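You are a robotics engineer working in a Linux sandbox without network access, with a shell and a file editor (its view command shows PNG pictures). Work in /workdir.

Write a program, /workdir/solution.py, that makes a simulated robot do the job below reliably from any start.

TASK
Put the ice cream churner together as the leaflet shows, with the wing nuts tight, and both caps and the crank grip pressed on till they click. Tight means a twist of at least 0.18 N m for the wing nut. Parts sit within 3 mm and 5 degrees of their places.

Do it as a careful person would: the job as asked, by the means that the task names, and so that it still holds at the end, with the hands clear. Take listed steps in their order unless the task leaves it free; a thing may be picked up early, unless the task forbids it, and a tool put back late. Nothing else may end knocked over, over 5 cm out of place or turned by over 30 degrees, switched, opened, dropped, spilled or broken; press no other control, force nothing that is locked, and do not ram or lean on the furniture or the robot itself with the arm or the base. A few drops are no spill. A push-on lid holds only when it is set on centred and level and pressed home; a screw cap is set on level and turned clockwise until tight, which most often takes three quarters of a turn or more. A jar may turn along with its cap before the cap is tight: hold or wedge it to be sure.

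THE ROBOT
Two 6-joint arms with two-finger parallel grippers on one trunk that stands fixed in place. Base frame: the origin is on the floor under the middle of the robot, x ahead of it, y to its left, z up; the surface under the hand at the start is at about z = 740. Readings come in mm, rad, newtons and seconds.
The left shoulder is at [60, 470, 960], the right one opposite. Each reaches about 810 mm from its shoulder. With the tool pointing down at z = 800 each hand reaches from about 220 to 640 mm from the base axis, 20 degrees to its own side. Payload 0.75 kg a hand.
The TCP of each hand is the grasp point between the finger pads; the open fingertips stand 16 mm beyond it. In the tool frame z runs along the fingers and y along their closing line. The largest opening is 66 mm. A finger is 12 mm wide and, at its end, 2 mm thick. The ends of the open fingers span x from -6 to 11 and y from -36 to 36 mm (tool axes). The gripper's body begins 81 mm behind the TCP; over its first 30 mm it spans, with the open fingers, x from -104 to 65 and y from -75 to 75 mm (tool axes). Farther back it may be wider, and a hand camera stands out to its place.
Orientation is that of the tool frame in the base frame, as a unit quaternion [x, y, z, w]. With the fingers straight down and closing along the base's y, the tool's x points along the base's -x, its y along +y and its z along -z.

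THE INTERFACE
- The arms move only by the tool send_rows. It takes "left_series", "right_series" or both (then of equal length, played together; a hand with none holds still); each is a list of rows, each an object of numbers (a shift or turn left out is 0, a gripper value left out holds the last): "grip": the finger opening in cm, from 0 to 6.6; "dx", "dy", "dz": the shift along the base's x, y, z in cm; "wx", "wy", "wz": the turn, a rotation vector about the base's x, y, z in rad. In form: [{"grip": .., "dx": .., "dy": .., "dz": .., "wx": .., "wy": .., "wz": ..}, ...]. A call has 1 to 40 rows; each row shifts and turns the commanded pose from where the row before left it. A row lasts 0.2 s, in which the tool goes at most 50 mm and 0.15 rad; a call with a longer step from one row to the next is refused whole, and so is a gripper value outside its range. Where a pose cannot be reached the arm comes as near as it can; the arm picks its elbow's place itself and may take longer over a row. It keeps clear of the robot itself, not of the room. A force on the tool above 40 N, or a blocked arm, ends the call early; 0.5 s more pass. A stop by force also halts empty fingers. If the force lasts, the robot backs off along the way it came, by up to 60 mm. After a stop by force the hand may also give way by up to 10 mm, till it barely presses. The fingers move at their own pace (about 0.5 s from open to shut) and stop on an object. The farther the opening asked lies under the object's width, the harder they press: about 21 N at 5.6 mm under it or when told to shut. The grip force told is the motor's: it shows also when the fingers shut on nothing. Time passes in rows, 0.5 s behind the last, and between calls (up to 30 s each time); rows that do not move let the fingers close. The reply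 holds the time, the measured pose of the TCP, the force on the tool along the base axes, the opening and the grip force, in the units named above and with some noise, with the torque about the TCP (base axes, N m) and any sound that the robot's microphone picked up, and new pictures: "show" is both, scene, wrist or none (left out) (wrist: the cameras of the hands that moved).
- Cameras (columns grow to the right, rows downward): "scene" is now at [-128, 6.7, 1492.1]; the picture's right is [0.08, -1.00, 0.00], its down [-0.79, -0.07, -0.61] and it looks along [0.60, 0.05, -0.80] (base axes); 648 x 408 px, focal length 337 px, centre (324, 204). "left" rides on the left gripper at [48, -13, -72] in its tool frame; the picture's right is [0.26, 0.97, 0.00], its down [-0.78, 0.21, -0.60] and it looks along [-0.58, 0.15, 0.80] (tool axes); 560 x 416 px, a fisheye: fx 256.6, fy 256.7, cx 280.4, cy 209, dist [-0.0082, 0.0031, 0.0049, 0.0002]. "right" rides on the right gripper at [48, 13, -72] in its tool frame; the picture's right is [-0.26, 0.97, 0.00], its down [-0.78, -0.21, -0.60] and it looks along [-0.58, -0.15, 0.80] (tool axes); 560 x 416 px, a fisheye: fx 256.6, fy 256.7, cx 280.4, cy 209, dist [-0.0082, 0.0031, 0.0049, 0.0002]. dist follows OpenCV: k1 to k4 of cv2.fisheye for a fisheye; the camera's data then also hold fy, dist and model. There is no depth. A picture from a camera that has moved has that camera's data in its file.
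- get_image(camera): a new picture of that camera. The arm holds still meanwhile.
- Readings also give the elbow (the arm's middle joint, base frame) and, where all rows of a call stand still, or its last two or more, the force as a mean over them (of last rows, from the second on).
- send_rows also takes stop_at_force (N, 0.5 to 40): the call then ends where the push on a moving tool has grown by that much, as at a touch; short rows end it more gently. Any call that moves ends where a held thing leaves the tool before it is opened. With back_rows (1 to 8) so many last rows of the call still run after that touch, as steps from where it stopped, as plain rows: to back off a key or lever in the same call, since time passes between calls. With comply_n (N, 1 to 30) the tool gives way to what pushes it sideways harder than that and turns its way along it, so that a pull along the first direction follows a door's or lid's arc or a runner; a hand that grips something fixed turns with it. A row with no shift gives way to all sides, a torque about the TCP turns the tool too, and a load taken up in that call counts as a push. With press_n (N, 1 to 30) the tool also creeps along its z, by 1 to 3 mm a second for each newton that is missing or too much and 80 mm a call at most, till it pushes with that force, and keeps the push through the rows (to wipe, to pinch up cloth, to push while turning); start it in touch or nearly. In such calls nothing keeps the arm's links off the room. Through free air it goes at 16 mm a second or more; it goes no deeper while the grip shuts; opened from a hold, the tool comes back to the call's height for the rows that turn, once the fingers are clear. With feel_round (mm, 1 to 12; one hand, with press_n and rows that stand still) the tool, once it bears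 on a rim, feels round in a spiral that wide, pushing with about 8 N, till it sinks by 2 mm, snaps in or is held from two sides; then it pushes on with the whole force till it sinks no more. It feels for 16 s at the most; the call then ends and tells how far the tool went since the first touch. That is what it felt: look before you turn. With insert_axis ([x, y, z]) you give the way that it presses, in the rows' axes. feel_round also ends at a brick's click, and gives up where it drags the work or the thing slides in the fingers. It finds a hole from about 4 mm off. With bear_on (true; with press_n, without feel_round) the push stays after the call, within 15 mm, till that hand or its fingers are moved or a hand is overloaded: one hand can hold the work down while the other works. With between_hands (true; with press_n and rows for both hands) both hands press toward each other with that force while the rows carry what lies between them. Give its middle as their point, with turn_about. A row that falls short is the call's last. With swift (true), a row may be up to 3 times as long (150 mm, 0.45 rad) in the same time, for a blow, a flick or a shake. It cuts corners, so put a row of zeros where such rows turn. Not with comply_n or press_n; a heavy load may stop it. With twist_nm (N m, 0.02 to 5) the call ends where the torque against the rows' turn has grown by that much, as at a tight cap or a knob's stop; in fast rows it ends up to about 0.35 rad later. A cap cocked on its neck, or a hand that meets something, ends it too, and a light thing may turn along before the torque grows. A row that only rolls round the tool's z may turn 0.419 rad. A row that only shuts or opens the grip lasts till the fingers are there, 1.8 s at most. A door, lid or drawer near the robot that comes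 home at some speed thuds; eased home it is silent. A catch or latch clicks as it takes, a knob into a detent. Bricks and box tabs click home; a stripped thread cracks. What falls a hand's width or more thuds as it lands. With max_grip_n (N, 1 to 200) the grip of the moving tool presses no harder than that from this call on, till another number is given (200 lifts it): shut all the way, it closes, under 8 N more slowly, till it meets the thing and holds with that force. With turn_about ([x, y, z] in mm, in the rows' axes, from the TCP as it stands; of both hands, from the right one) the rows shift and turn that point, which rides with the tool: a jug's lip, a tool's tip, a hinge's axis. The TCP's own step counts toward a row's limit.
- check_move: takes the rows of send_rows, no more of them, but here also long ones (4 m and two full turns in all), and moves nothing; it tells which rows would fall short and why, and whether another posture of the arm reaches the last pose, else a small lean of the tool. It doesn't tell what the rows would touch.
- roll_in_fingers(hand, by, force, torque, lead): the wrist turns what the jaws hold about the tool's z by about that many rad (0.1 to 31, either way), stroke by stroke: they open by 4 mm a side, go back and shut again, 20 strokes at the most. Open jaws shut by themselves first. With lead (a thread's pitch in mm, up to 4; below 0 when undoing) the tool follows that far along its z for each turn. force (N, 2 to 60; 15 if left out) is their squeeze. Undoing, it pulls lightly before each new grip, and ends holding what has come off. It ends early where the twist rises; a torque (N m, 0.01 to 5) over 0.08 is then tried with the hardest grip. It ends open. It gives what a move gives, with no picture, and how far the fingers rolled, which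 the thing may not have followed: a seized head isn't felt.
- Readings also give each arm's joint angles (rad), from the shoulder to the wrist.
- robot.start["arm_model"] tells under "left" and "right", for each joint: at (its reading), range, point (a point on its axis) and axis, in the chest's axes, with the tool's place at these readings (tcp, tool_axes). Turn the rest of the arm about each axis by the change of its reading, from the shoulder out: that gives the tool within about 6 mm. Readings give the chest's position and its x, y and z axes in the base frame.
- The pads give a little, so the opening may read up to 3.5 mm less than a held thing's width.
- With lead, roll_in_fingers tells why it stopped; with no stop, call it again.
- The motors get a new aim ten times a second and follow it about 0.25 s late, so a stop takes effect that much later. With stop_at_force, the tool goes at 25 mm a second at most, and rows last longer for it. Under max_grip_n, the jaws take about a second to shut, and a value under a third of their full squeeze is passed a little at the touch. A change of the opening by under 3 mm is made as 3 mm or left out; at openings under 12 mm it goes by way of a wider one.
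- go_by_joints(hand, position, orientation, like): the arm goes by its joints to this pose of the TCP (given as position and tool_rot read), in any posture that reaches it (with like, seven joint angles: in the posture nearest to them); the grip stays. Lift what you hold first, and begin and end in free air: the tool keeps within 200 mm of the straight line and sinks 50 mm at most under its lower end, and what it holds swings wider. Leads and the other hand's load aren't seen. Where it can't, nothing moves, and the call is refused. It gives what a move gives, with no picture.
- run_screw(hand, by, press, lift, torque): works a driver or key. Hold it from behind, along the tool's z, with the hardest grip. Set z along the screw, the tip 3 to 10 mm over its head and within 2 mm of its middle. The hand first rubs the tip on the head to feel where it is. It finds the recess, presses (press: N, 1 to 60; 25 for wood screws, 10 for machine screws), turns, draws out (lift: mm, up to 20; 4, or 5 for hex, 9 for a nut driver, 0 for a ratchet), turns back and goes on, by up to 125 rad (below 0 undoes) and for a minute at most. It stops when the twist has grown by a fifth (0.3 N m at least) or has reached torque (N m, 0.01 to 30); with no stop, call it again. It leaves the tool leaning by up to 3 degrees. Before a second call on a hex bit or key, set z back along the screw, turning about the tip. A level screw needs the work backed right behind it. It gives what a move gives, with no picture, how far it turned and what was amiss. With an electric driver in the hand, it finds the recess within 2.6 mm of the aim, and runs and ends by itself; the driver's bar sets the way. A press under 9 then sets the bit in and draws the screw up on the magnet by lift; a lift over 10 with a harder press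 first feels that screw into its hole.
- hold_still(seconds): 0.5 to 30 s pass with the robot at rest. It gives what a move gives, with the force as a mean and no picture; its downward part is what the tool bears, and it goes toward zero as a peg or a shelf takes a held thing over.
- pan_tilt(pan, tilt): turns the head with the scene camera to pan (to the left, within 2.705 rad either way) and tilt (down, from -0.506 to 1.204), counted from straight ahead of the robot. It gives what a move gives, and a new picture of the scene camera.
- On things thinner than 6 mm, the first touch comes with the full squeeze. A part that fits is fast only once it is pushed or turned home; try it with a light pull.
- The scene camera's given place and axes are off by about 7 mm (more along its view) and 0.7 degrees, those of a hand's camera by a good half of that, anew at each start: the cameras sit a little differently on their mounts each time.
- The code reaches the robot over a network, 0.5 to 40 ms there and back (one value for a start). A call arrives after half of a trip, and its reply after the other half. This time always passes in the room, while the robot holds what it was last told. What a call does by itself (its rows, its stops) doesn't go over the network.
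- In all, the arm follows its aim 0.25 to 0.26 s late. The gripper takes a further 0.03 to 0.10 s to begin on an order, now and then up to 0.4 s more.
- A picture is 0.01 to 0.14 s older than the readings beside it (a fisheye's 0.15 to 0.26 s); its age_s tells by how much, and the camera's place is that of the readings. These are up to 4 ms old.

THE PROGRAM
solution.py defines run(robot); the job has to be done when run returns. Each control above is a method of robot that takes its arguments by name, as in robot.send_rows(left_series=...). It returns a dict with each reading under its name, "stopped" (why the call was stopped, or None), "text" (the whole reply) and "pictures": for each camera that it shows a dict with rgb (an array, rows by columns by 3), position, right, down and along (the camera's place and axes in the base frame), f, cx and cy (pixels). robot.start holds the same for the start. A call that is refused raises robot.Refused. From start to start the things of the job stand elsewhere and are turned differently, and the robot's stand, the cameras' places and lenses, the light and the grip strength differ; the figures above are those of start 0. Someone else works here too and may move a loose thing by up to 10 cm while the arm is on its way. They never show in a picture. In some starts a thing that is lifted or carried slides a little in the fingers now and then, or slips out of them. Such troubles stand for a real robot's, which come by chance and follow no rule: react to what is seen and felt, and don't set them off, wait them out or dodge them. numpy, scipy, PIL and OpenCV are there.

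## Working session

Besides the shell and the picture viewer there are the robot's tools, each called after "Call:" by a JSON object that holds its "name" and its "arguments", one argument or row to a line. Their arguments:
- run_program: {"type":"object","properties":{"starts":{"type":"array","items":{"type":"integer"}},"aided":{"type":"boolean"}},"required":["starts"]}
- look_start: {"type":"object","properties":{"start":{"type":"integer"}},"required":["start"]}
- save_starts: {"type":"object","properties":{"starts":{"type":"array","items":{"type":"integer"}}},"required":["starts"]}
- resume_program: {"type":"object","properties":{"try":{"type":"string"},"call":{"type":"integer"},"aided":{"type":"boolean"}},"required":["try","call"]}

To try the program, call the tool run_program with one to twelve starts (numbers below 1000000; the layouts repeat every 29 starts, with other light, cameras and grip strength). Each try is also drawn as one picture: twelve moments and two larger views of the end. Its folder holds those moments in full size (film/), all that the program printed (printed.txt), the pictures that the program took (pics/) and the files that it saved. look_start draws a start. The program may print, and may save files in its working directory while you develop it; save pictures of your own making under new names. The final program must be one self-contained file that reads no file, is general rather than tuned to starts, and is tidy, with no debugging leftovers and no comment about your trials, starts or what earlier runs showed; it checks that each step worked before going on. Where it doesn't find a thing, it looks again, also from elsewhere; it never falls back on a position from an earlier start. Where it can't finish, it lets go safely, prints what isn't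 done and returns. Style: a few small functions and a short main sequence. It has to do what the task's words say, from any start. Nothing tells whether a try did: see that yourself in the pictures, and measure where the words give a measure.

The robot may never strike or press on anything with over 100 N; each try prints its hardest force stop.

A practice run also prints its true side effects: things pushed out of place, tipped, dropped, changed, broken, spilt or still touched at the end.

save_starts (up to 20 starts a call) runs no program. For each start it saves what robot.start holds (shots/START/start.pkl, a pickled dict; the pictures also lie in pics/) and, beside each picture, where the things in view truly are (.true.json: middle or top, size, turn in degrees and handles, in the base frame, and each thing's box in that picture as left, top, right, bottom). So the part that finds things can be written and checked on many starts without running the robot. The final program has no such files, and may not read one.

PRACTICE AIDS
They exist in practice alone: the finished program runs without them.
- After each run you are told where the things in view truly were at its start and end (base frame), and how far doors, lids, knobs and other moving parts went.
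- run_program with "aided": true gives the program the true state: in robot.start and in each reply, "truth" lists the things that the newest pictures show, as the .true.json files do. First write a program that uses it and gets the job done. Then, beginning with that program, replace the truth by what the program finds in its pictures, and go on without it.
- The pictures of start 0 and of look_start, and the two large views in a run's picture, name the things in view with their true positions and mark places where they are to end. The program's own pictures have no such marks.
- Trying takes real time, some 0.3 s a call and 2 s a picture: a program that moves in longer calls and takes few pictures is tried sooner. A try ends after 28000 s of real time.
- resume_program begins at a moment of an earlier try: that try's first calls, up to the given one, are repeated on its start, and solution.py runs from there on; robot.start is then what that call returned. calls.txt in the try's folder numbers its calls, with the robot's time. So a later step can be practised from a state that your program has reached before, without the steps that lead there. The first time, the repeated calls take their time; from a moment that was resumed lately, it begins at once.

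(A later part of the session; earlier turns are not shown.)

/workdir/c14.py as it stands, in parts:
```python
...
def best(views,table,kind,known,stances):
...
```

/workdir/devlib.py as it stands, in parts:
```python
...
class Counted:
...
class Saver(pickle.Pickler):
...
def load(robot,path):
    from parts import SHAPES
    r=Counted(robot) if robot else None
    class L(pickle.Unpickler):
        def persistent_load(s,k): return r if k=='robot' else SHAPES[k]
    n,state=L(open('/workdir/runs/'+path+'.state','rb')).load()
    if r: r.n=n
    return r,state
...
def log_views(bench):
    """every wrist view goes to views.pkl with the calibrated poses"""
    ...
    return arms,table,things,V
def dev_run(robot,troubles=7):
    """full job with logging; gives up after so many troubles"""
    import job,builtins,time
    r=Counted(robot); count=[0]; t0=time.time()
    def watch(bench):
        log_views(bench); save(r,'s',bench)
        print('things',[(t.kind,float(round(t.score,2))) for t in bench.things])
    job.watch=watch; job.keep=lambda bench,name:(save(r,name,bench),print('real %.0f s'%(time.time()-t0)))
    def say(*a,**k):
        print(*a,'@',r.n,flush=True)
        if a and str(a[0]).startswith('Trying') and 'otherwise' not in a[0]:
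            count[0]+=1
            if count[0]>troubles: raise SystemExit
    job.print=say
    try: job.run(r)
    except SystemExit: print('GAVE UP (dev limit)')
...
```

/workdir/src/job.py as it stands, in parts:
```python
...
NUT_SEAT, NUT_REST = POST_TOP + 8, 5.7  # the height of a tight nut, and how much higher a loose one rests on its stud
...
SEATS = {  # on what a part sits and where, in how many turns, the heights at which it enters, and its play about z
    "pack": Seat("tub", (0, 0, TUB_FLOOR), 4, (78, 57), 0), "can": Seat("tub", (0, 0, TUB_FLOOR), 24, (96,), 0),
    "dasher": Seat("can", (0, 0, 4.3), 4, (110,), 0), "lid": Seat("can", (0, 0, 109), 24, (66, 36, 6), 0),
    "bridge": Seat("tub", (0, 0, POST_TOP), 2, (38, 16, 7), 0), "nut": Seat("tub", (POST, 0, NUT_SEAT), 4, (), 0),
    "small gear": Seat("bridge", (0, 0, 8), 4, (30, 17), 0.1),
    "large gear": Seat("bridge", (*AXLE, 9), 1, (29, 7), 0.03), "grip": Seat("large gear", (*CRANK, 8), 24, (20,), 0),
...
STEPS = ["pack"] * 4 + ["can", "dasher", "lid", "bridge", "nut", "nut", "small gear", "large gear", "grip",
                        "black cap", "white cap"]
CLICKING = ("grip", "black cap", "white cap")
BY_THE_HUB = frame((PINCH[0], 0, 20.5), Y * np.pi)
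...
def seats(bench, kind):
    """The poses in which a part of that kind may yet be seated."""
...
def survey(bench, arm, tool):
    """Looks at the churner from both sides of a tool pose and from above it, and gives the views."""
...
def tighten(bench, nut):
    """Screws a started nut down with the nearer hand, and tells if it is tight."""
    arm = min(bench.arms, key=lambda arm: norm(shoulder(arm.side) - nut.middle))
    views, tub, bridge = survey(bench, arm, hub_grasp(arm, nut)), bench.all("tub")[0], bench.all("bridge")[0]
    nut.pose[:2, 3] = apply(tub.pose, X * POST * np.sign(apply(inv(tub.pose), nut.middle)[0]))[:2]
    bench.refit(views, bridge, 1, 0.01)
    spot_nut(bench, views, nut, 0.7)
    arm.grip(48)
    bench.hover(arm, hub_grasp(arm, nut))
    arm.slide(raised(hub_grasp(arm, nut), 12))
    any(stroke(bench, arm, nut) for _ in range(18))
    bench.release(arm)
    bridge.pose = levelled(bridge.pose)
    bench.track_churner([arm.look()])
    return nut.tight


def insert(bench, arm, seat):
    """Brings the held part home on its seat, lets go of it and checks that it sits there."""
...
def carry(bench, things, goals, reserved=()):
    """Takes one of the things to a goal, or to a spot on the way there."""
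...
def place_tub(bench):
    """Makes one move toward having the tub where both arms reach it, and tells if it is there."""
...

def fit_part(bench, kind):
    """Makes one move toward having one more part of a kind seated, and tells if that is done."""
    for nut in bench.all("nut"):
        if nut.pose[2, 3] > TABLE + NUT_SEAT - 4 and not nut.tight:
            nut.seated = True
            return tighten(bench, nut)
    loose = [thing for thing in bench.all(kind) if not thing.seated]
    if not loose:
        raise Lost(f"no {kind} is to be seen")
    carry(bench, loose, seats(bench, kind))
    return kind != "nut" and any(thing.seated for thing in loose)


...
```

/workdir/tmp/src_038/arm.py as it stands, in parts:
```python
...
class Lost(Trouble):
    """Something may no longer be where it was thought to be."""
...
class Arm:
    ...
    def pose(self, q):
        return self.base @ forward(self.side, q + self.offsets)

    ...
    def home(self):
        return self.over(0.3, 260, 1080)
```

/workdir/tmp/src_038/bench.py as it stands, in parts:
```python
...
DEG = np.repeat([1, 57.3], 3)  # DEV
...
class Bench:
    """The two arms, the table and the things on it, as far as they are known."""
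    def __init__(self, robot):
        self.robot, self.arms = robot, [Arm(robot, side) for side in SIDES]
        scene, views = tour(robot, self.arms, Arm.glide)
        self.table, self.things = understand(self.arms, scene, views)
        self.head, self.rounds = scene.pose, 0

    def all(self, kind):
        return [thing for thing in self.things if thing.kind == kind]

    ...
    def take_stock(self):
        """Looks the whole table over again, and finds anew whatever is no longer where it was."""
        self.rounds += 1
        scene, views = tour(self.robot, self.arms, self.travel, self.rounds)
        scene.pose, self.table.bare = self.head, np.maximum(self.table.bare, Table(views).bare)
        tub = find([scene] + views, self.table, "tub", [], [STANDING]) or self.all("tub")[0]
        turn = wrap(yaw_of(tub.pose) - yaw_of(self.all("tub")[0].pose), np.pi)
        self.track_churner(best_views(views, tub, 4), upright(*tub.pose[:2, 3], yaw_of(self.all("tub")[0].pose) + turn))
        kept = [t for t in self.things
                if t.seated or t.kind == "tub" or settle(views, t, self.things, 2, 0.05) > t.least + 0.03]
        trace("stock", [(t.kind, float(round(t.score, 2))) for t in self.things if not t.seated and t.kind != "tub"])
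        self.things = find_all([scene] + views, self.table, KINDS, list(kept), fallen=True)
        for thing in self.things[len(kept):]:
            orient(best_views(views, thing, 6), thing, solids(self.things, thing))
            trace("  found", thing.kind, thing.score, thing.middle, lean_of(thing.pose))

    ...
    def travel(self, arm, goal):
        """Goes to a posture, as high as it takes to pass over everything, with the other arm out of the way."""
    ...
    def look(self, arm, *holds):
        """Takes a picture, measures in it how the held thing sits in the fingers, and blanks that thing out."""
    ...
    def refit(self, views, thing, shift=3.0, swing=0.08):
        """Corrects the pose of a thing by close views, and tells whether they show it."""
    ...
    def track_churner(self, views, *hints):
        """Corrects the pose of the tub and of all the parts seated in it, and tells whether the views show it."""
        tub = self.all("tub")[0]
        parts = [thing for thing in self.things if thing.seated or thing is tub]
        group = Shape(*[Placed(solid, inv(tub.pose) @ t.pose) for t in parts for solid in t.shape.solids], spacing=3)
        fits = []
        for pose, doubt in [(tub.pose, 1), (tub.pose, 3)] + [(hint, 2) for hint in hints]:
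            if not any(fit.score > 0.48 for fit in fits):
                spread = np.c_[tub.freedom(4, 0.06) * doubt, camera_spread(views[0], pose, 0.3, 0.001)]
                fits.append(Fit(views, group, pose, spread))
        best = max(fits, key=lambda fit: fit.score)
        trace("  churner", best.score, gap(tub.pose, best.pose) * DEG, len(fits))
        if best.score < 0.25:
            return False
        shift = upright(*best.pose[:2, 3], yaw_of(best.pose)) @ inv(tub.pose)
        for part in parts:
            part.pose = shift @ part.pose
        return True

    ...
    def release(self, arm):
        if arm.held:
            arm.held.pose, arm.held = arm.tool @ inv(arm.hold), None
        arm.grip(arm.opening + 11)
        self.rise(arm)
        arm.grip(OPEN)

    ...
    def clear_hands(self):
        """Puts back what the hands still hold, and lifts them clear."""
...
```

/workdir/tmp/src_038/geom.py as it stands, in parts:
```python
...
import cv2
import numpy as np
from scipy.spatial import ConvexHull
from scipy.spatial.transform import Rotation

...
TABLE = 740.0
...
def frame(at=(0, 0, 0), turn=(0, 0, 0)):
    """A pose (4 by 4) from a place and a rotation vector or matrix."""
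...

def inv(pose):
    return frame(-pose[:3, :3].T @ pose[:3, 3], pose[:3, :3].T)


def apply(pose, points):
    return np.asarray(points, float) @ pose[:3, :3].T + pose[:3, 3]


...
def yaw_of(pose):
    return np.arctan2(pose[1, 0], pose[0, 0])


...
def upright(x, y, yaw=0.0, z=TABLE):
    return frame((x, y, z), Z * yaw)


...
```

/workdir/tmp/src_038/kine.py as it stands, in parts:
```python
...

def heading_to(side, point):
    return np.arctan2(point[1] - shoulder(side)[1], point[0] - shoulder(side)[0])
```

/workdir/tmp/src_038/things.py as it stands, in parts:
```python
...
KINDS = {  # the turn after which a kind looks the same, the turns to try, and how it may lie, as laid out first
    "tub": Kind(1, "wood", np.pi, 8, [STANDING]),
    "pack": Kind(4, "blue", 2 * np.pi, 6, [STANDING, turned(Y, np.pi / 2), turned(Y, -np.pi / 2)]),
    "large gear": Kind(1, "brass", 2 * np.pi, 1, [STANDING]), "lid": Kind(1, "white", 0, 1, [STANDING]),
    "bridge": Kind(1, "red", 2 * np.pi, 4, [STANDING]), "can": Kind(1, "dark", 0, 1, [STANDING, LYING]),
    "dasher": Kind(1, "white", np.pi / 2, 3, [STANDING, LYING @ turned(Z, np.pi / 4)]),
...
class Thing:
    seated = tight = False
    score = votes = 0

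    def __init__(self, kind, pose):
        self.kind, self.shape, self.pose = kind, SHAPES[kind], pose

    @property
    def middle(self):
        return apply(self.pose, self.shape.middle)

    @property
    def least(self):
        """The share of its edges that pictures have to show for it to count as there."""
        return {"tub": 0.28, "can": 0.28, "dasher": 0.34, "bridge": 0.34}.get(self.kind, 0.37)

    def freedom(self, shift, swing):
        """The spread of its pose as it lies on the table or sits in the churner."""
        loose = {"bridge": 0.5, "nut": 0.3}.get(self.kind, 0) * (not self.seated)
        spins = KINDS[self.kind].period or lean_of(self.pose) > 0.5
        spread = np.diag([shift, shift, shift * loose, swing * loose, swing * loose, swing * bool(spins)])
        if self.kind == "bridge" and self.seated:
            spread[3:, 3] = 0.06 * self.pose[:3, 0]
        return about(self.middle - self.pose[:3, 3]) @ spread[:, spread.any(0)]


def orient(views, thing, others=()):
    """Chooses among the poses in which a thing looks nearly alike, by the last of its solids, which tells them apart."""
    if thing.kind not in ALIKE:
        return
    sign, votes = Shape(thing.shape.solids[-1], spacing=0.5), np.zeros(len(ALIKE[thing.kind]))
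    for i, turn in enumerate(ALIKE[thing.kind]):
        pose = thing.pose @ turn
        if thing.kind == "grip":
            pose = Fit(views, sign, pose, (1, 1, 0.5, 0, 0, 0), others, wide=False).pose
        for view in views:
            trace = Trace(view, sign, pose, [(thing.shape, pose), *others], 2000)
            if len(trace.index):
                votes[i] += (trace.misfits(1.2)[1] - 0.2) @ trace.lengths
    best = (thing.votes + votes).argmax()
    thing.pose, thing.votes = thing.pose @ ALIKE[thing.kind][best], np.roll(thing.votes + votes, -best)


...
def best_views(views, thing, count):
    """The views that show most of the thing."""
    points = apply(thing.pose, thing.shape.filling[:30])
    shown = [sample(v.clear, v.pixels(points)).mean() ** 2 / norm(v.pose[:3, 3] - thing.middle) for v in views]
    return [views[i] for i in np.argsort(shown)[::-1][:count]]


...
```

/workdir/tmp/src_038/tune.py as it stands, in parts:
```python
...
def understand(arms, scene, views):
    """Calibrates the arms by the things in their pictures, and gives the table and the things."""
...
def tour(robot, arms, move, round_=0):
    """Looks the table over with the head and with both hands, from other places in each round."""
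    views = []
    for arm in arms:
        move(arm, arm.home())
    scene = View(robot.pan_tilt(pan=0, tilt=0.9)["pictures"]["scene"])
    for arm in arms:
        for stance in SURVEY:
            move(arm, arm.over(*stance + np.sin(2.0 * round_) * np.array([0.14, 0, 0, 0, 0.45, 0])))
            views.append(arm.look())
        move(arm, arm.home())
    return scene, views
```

View /workdir/runs/039_start2/film.png

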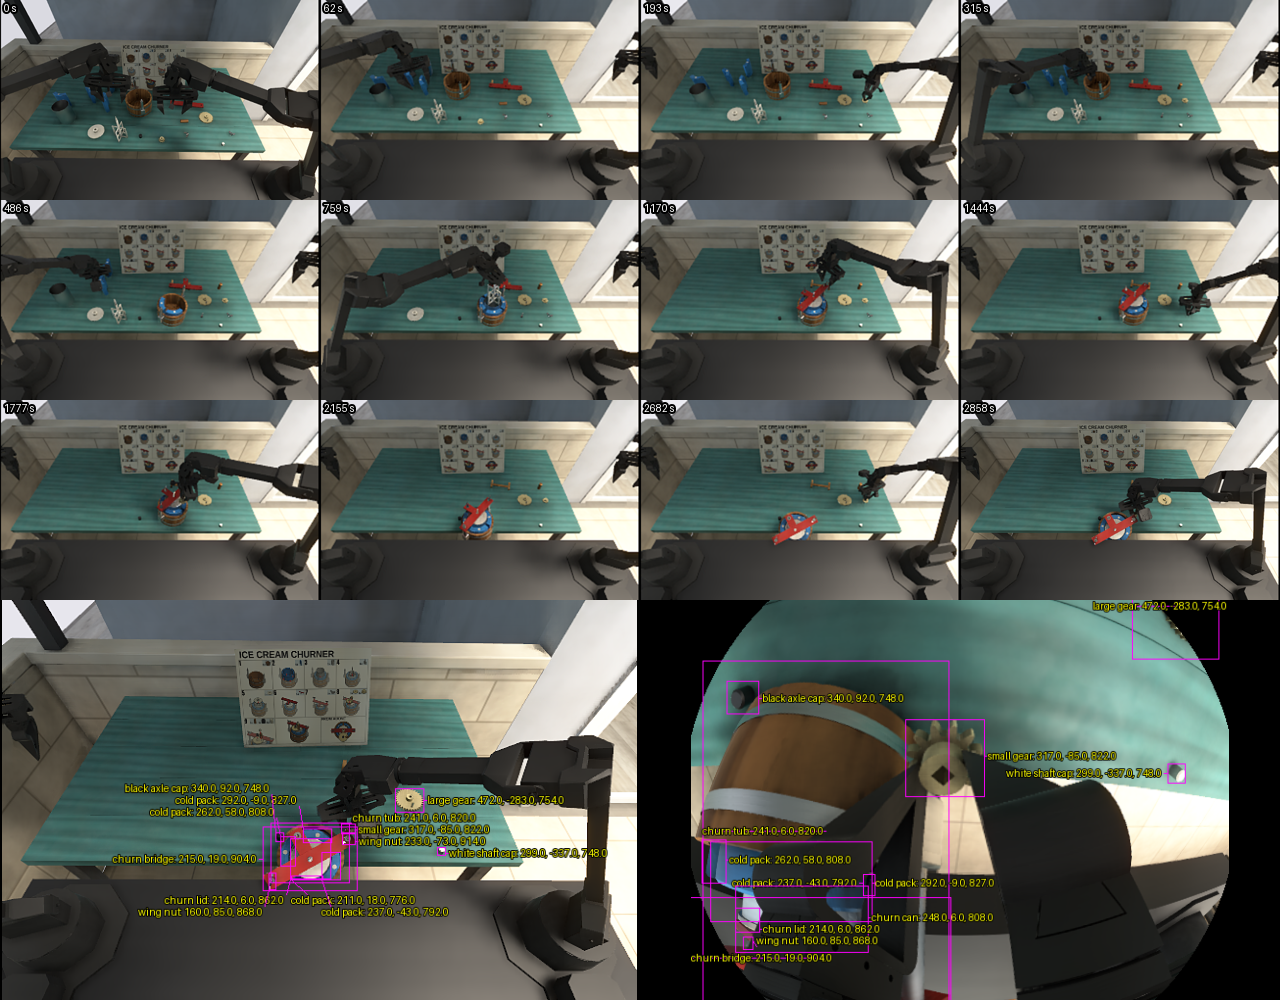

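```bash
cd /workdir; export OMP_NUM_THREADS=1 OPENBLAS_NUM_THREADS=1; python3 - <<'E'
from devlib import *
from job import *
for p in ('037_start2/s7','039_start2/s8','039_start2/s9'):
    r,b=load(None,p); T=b.all('tub')[0].pose
    print(p,'%.2e'%abs(T[:3,:3].T@T[:3,:3]-np.eye(3)).max(),T[:3,3])
E
grep -l "left the tool" runs/*/printed.txt; grep -h -B6 "left the tool" runs/*/printed.txt | cut -c1-170 | head -60; grep -h "Trying" runs/037*/printed.txt | cut -c1-120
```

```text
037_start2/s7 7.50e-11 [376.85 -76.75 740.  ]
039_start2/s8 2.46e-06 [383.19 -85.32 740.  ]
039_start2/s9 7.74e-02 [379.76 -82.33 740.  ]
runs/037_start1/printed.txt
runs/037_start2/printed.txt
  hold 738 0.6 [-0.27  0.39 -0.51  2.73  0.22  3.81] 12.2
  started [ 1.32 -1.44  3.07]
  over 12 [ 0.1   1.98 12.33  0.23 -0.08 -0.05]
  hold 746 0.59 [-0.39  0.54 -1.85  1.53  2.84  2.15] 11.6
  started [1.23 1.78 7.48]
  over 12 [-0.12  0.3  13.31  0.09 -0.1   0.1 ]
Trying again: stopped in row 7 (right hand): the held thing left the tool; the commanded pose is now the measured one. @ 753
--
Trying again: the nut is not on its stud. @ 621
  churner 0.44 [-1.51  1.52  0.32 -0.02 -0.01 -1.17] 4
stock [('small gear', 0.6), ('grip', 0.51), ('white cap', 0.57), ('black cap', 0.48), ('nut', 0.6), ('rest', 0.62), ('large gear', 0.53), ('nut', 0.58)]
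carry 661 nut right 0.23 [ 420.17 -307.87  913.6 ]
  see 664 nut 0.69 [ 0.48 -0.52 -0.28 -0.25  0.57  0.5 ]
  shut 12.9 14 [0.89 0.46 0.06] 25.1
Trying again: stopped in row 5 (right hand): the held thing left the tool; the commanded pose is now the measured one. @ 669
  churner 0.44 [-2.48 -1.39  0.13  0.01 -0.   -2.25] 4
stock [('small gear', 0.59), ('grip', 0.69), ('white cap', 0.58), ('black cap', 0.52), ('nut', 0.62), ('rest', 0.65), ('large gear', 0.64), ('nut', 0.62)]
carry 710 nut right 0.23 [ 413.82 -308.05  913.24]
  see 713 nut 0.71 [ 0.9  -1.13  0.29  0.52  0.24 -0.22]
  shut 12.7 14 [ 0.83 -0.36  0.43] 25.2
Trying again: stopped in row 4 (right hand): the held thing left the tool; the commanded pose is now the measured one. @ 719
  churner 0.46 [ -0.24  -0.52   0.35  -0.01  -0.03 179.57] 4
stock [('small gear', 0.63), ('grip', 0.71), ('white cap', 0.55), ('black cap', 0.51), ('nut', 0.62), ('rest', 0.62), ('large gear', 0.67), ('nut', 0.6)]
carry 760 nut right 0.23 [ 413.54 -308.68  913.39]
  see 763 nut 0.7 [ 0.74 -0.89  0.23  0.17 -0.12 -0.66]
  shut 12.7 14 [0.28 0.28 0.42] 25.3
Trying again: stopped in row 5 (right hand): the held thing left the tool; the commanded pose is now the measured one. @ 769
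  churner 0.41 [ -2.04  -0.78   0.05  -0.     0.02 178.05] 4
stock [('small gear', 0.58), ('grip', 0.49), ('white cap', 0.52), ('black cap', 0.48), ('nut', 0.56), ('rest', 0.63), ('large gear', 0.57), ('nut', 0.56)]
carry 810 nut right 0.23 [ 409.05 -309.75  913.81]
  see 813 nut 0.69 [ 0.07 -0.34  0.01 -0.27  0.59 -1.63]
  shut 12.7 14 [-0.15  0.27  0.72] 24.3
Trying again: stopped in row 5 (right hand): the held thing left the tool; the commanded pose is now the measured one. @ 819
Trying again: the nut sits askew in the fingers. @ 72
Trying again: the nut sits askew in the fingers. @ 89
Trying again: the fingers missed the pack. @ 187
Trying again: the fingers missed the pack. @ 198
Trying again: the fingers missed the pack. @ 209
Trying again: the fingers missed the pack. @ 279
Trying again: the fingers missed the pack. @ 293
Trying again: the pack lies otherwise than thought. @ 299
Trying again: the nut is not on its stud. @ 499
Trying again: the bridge is not where it was. @ 422
Trying again: the bridge is not where it was. @ 484
Trying again: out of reach. @ 546
Trying again: out of reach. @ 609
Trying again: out of reach. @ 671
Trying again: stopped in row 7 (right hand): the held thing left the tool; the commanded pose is now the measured one. @
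Trying again: the fingers missed the nut. @ 803
Trying again: the fingers missed the nut. @ 814
Trying again: stopped in row 8 (left hand): the force on the tool passed its limit at 40 N (the readings are from after 
Trying again: the bridge is not where it was. @ 451
Trying again: the nut is not on its stud. @ 549
Trying again: the nut is not on its stud. @ 621
Trying again: stopped in row 5 (right hand): the held thing left the tool; the commanded pose is now the measured one. @
Trying again: stopped in row 4 (right hand): the held thing left the tool; the commanded pose is now the measured one. @
Trying again: stopped in row 5 (right hand): the held thing left the tool; the commanded pose is now the measured one. @
Trying again: stopped in row 5 (right hand): the held thing left the tool; the commanded pose is now the measured one. @
Trying again: the grip is not where it was. @ 60
Trying again: the can is not where it was. @ 297
Trying again: the tub is not where it was. @ 430
Trying again: the tub is not where it was. @ 491
Trying again: the tub is not where it was. @ 551
Trying again: the tub is not where it was. @ 611
Trying again: the tub is not where it was. @ 671
Trying again: the fingers missed the nut. @ 776
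```

```bash
cd /workdir; export OMP_NUM_THREADS=1 OPENBLAS_NUM_THREADS=1; python3 - <<'E'
s=open('src/geom.py').read()
a=s.index('def inv('); b=s.index('def apply(')
s=s[:a]+s[b:]
s=s.replace("import numpy as np\n","import numpy as np\nfrom numpy.linalg import inv\n")
open('src/geom.py','w').write(s)

s=open('src/things.py').read()
s=s.replace('"bridge": 0.34}','"bridge": 0.32}')
s=s.replace('''    @property
    def least(self):''','''    @property
    def done(self):
        return self.tight if self.kind == "nut" else self.seated

    @property
    def least(self):''')
open('src/things.py','w').write(s)

s=open('src/bench.py').read()
s=s.replace('''        scene, views = tour(robot, self.arms, Arm.glide)
        self.table, self.things = understand(self.arms, scene, views)
        self.head, self.rounds = scene.pose, 0
''','''        views = []
        for self.rounds in range(3):
            scene, more = tour(robot, self.arms, Arm.glide, self.rounds)
            views = views[-len(more):] + more
            self.table, self.things = understand(self.arms, scene, views)
            if len(self.things) == sum(kind.count for kind in KINDS.values()):
                break
        self.head = scene.pose
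''')
s=s.replace('''        self.track_churner(best_views(views, tub, 4), upright(*tub.pose[:2, 3], yaw_of(self.all("tub")[0].pose) + turn))
''','''        hint = upright(*tub.pose[:2, 3], yaw_of(self.all("tub")[0].pose) + turn)
        if not self.track_churner(best_views(views, tub, 4), hint):
            raise Lost("the tub is not to be seen")
''')
s=s.replace('''        if best.score < 0.25:''','''        if best.score < 0.28:''')
open('src/bench.py','w').write(s)

s=open('src/job.py').read()
a=s.index('STEPS = '); b=s.index('CLICKING =')
s=s[:a]+s[b:]
s=s.replace('''    bench.release(arm)
    thing.pose, thing.seated, view = seat, True, arm.look()
    bench.track_churner([view])
    bench.refit([view], thing, 1.5, 0.2 if thing.kind == "nut" else 0.05)
''','''    thing.seated = True
    bench.release(arm)
    thing.pose, view = seat, arm.look()
    bench.track_churner([view])
    if not bench.refit([view], thing, 1.5, 0.2 if thing.kind == "nut" else 0.05) and thing.kind not in CLICKING:
        thing.seated = bench.refit(survey(bench, arm, arm.tool), thing, 1.5, 0.1)
    if not thing.seated:
        raise Lost(f"the {thing.kind} did not stay in its seat")
''')
s=s.replace('''    """Screws a started nut down with the nearer hand, and tells if it is tight."""''','''    """Screws a started nut down with the nearer hand."""''')
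s=s.replace('''    bench.track_churner([arm.look()])
    return nut.tight
''','''    bench.track_churner([arm.look()])
''')
a=s.index('def fit_part(')
s=s[:a]+'''def fit_parts(bench, kind):
    """Makes one move toward having all parts of a kind fitted, and tells if they are."""
    left = [thing for thing in bench.all(kind) if not thing.done]
    started = [thing for thing in left if kind == "nut" and thing.pose[2, 3] > TABLE + NUT_SEAT - 4]
    if started:
        started[0].seated = True
        tighten(bench, started[0])
    elif left:
        carry(bench, left, seats(bench, kind))
    elif len(bench.all(kind)) < KINDS[kind].count:
        raise Lost(f"the {kind} is not to be seen")
    else:
        return True


def persist(bench, kind):
    """Makes move after move till a step of the leaflet is done, and picks up the pieces after each trouble."""
    lost = False
    for _ in range(30 if kind in ("tub", "pack", "nut") else 14):
        try:
            if lost:
                bench.take_stock()
            lost = False
            keep(bench)  # DEV
            if place_tub(bench) if kind == "tub" else fit_parts(bench, kind):
                return True
        except Trouble as trouble:
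            print(f"Trying again: {trouble}.")
            lost = isinstance(trouble, Lost)
            bench.clear_hands()
    return False


def run(robot):
    bench, steps = Bench(robot), ["tub", *SEATS]
    watch(bench)  # DEV
    while steps and bench.all("tub") and persist(bench, steps[0]):
        steps.pop(0)
    with suppress(Trouble):
        bench.clear_hands()
        for arm in bench.arms:
            bench.travel(arm, arm.home())
    print(f"Not done: {', '.join(steps)}." if steps else "The churner is put together.")
'''
open('src/job.py','w').write(s)

s=open('devlib.py').read()
a=s.index('def dev_run(')
s=s[:a]+'''def hooks(r,troubles):
    import job,time
    count=[0]; t0=time.time(); last=[-1]
    def keep(bench):
        if r.n!=last[0]:
            last[0]=r.n
            with open(f'm{r.n}.state','wb') as f: Saver(f).dump((r.n,bench))
            print('STATE',r.n,'real %.0f s cpu %.0f s'%(time.time()-t0,time.process_time()),flush=True)
    def say(*a,**k):
        print(*a,'@',r.n,flush=True)
        if a and str(a[0]).startswith('Trying') and 'otherwise' not in a[0]:
            count[0]+=1
            if count[0]>troubles: raise SystemExit
    job.keep=keep; job.print=say
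def dev_run(robot,troubles=10):
    """full job with logging; gives up after so many troubles"""
    import job
    r=Counted(robot); hooks(r,troubles)
    def watch(bench):
        log_views(bench)
        print('things',[(t.kind,float(round(t.score,2))) for t in bench.things])
    job.watch=watch
    try: job.run(r)
    except SystemExit: print('GAVE UP (dev limit)')
def dev_resume(robot,path,troubles=5,upto=None,lost=False):
    """the rest of the job from a saved state"""
    import job
    r,bench=load(robot,path); log_views(bench); hooks(r,troubles)
    steps=['tub']*(not any(t.seated for t in bench.things))+list(job.SEATS)
    try:
        if lost: bench.take_stock()
        for k in steps:
            if not job.persist(bench,k): print('FAILED',k); break
            if k==upto: break
        for arm in bench.arms: bench.travel(arm,arm.home())
    except SystemExit: print('GAVE UP (dev limit)')
'''
open('devlib.py','w').write(s)
E
cat > build.py <<'E'
"""build.py [OUT]: joins src/ into one file without the dev lines"""
import re,sys,ast
ORDER='geom shapes view fit kine hand parts arm things tune plan bench job'.split()
HEAD='''"""Puts the ice cream churner together as its leaflet shows.

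The hands' cameras find the parts by fitting their shapes to the pictures, which also calibrates the arms.
The tub is slid to where both arms reach it, and the parts are fitted in the leaflet's order, each one checked.
Lengths are in mm, angles in rad, and poses are 4 by 4 matrices in the base frame.
"""
'''
out=[]
for name in ORDER:
    lines=[l for l in open(f'src/{name}.py').read().split('\n') if not re.match(r'from \w+ import \*',l) and not l.endswith('# DEV') and not re.match(r'\s*trace\(',l)]
    out.append('\n'.join(lines).strip('\n'))
text=HEAD+re.sub(r'\n{4,}','\n\n\n','\n\n\n'.join(out))+'\n'
tree=ast.parse(text); names=[]
for n in tree.body:
    if isinstance(n,(ast.FunctionDef,ast.ClassDef)): names.append(n.name)
    elif isinstance(n,ast.Assign): names+=[x.id for t in n.targets for x in ast.walk(t) if isinstance(x,ast.Name)]
print('twice:',{n for n in names if names.count(n)>1},'unused:',[n for n in names if len(re.findall(r'\b'+n+r'\b',text))<2 and n!='run'])
print('long:',[i+1 for i,l in enumerate(text.split('\n')) if len(l)>120],'dev:',re.findall(r'robot\.n\b|DEG|DEV',text),text.count('\n'),'lines')
open(sys.argv[1] if len(sys.argv)>1 else 'tmp/final.py','w').write(text)
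E
python3 build.py; python3 -c "
import sys; sys.path.insert(0,'tmp'); import final; print('ok')"; cat p3.py; cat src/shapes.py | head -60
```

```text
twice: set() unused: ['heading_to', 'UPENDED']
long: [851] dev: [] 1832 lines
ok
from p1 import *
import job
from job import seats,STEPS
class B:
    def __init__(s,things): s.things=things
    def all(s,k): return [t for t in s.things if t.kind==k]
def move(arms,table,thing,things,goals,log,ghost=[]):
    for leg in range(5):
        others=[o for o in things if o is not thing]; way=route(arms,table,thing,others,goals,ghost)
        if not np.isfinite(way.cost): log.append(thing.kind+' STUCK'); return False
        G=grasps_for(thing.kind); i=best_place(way.arm,thing,G.squared[way.grasp],G.widths[way.grasp]+12,Relief(table,others),way)
        if i is None: log.append(thing.kind+' NOPLACE'); return False
        thing.pose=way.places[i]; done=i<len(goals)
        if lean_of(thing.pose)<.5: thing.pose=upright(*thing.pose[:2,3],yaw_of(thing.pose)) if not done else thing.pose
        if not done or way.cost>3: log.append('%s%s:%s%.0f'%(thing.kind[:7],'' if done else '>',way.arm.side[0],way.cost))
        if done or not len(goals): thing.seated=done; return True
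    log.append('LOOP')
if __name__=='__main__':
  for s in map(int,sys.argv[1:]):
    arms,table,things=fake(s); table.leaflet*=0; t0=time.time(); log=[]
    tub=[t for t in things if t.kind=='tub'][0]; site,blockers=work_site(arms,table,tub,[t for t in things if t is not tub])
    log.append('tub %d,%d,%d>%d,%d,%d'%(*tub.pose[:2,3],yaw_of(tub.pose)*57.3%180,*site[:2,3],yaw_of(site)*57.3%180))
    ghost=[Thing('tub',nudged(tub.pose,gap(tub.pose,site)*k/4)) for k in range(1,4)]+churner_at(site)
    for t in blockers: move(arms,table,t,things,np.zeros((0,4,4)),log,ghost)
    tub.pose=site; log.append('|')
    for kind in STEPS:
        C=[t for t in things if t.kind==kind and not t.seated]
        if not C: continue
        try: goals=seats(B(things),kind)
        except IndexError: continue
        t=min(C,key=lambda t:route(arms,table,t,[o for o in things if o is not t],goals).cost) if len(C)>1 else C[0]
        move(arms,table,t,things,goals,log)
    print(s,' '.join(log),'%.0fs'%(time.time()-t0),flush=True)
from geom import *


# ---------------------------------------------------------------- shapes

class Solid:
    """An outline that is either swept along z or spun about z, with its edges."""

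    CELL = 0.25

    def __init__(self, outline, heights=None, place=np.eye(4), hollow=False):
        self.outline, self.heights, self.place = np.array(outline, float), heights, place
        self.hollow, self.raster = hollow, None
        side = unit(np.roll(self.outline, -1, 0) - self.outline)
        normals = side[:, ::-1] * (1, -1)
        ends, faces, sharp = self.swept(normals) if heights else self.spun(normals)
        self.ends, self.faces, self.sharp = apply(place, ends), faces @ place[:3, :3].T, sharp

    def swept(self, normals):
        low, high = (np.c_[self.outline, np.full(len(normals), z)] for z in self.heights)
        out = np.c_[normals, np.zeros(len(normals))]
        before, up = np.roll(out, 1, 0), np.tile(Z, (len(out), 1))
        ends = [(high, np.roll(high, -1, 0)), (low, np.roll(low, -1, 0)), (low, high)]
        faces = [(out, up), (out, -up), (out, before)]
        sharp = np.r_[np.ones(2 * len(out), bool), (out * before).sum(1) < 0.85]
        keep = len(out) if self.heights[0] == self.heights[1] else None
        return (np.concatenate(ends, 1).swapaxes(0, 1)[:keep],
                np.concatenate([(up, up)] if keep else faces, 1).swapaxes(0, 1), sharp[:keep])

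    def spun(self, normals, count=48):
        angles = np.arange(count) * 2 * np.pi / count
        half = np.pi / count

        def ring(point, shift=0.0):
            return np.c_[polar(point[0], angles + shift), np.full(count, point[1])]

        ends, faces, sharp = [], [], []
        for i, (a, b) in enumerate(zip(self.outline, np.roll(self.outline, -1, 0))):
            if a[0] > 0:
                ends.append((ring(a), ring(a, 2 * half)))
                faces.append((ring(normals[i], half), ring(normals[i - 1], half)))
                sharp += [normals[i] @ normals[i - 1] < 0.85] * count
            if a[0] + b[0] > 0 and abs(normals[i, 0]) > 0.1:
                ends.append((ring(a), ring(b)))
                faces.append((ring(normals[i], half), ring(normals[i], -half)))
                sharp += [False] * count
        return (np.concatenate(ends, 1).swapaxes(0, 1), np.concatenate(faces, 1).swapaxes(0, 1),
                np.array(sharp))

    def holds(self, points):
        """Which of the points lie inside."""
        corner = self.outline.min(0) - 1
        if self.raster is None:
            cells = np.round((self.outline - corner) / self.CELL).astype(np.int32)
            self.raster = cv2.fillPoly(np.zeros(cells.max(0)[::-1] + 3, np.uint8), [cells], 1) > 0
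        p = apply(inv(self.place), points)
        flat = p[..., :2] if self.heights else np.stack([np.hypot(p[..., 0], p[..., 1]), p[..., 2]], -1)
        cell = np.clip((flat - corner) / self.CELL + 0.5, 0, np.array(self.raster.shape[::-1]) - 1).astype(int)
        inside = self.raster[cell[..., 1], cell[..., 0]]
        if self.heights:
```

```bash
cd /workdir; export OMP_NUM_THREADS=1 OPENBLAS_NUM_THREADS=1
python3 - <<'E'
s=open('src/kine.py').read(); s=s[:s.index('\n\ndef heading_to')]; open('src/kine.py','w').write(s)
s=open('src/things.py').read(); s=s.replace('by the last of its solids, which tells them apart."""','by its last solid, which tells them apart."""'); open('src/things.py','w').write(s)
s=open('p3.py').read().replace('from job import seats,STEPS','from job import seats,SEATS,KINDS\nSTEPS=[k for k in SEATS for _ in range(KINDS[k].count)]'); open('p3.py','w').write(s)
E
grep -n heading_to *.py | head -3
cat > solution.py <<'E'
import sys; sys.path.insert(0,'/workdir')
from devlib import *
def run(robot): dev_run(robot)
E
(nice -n 19 python3 p3.py $(seq 0 28) > tmp/p3.txt 2>&1 &); sleep 20; cat tmp/p3.txt
```

```text
(no output)
```

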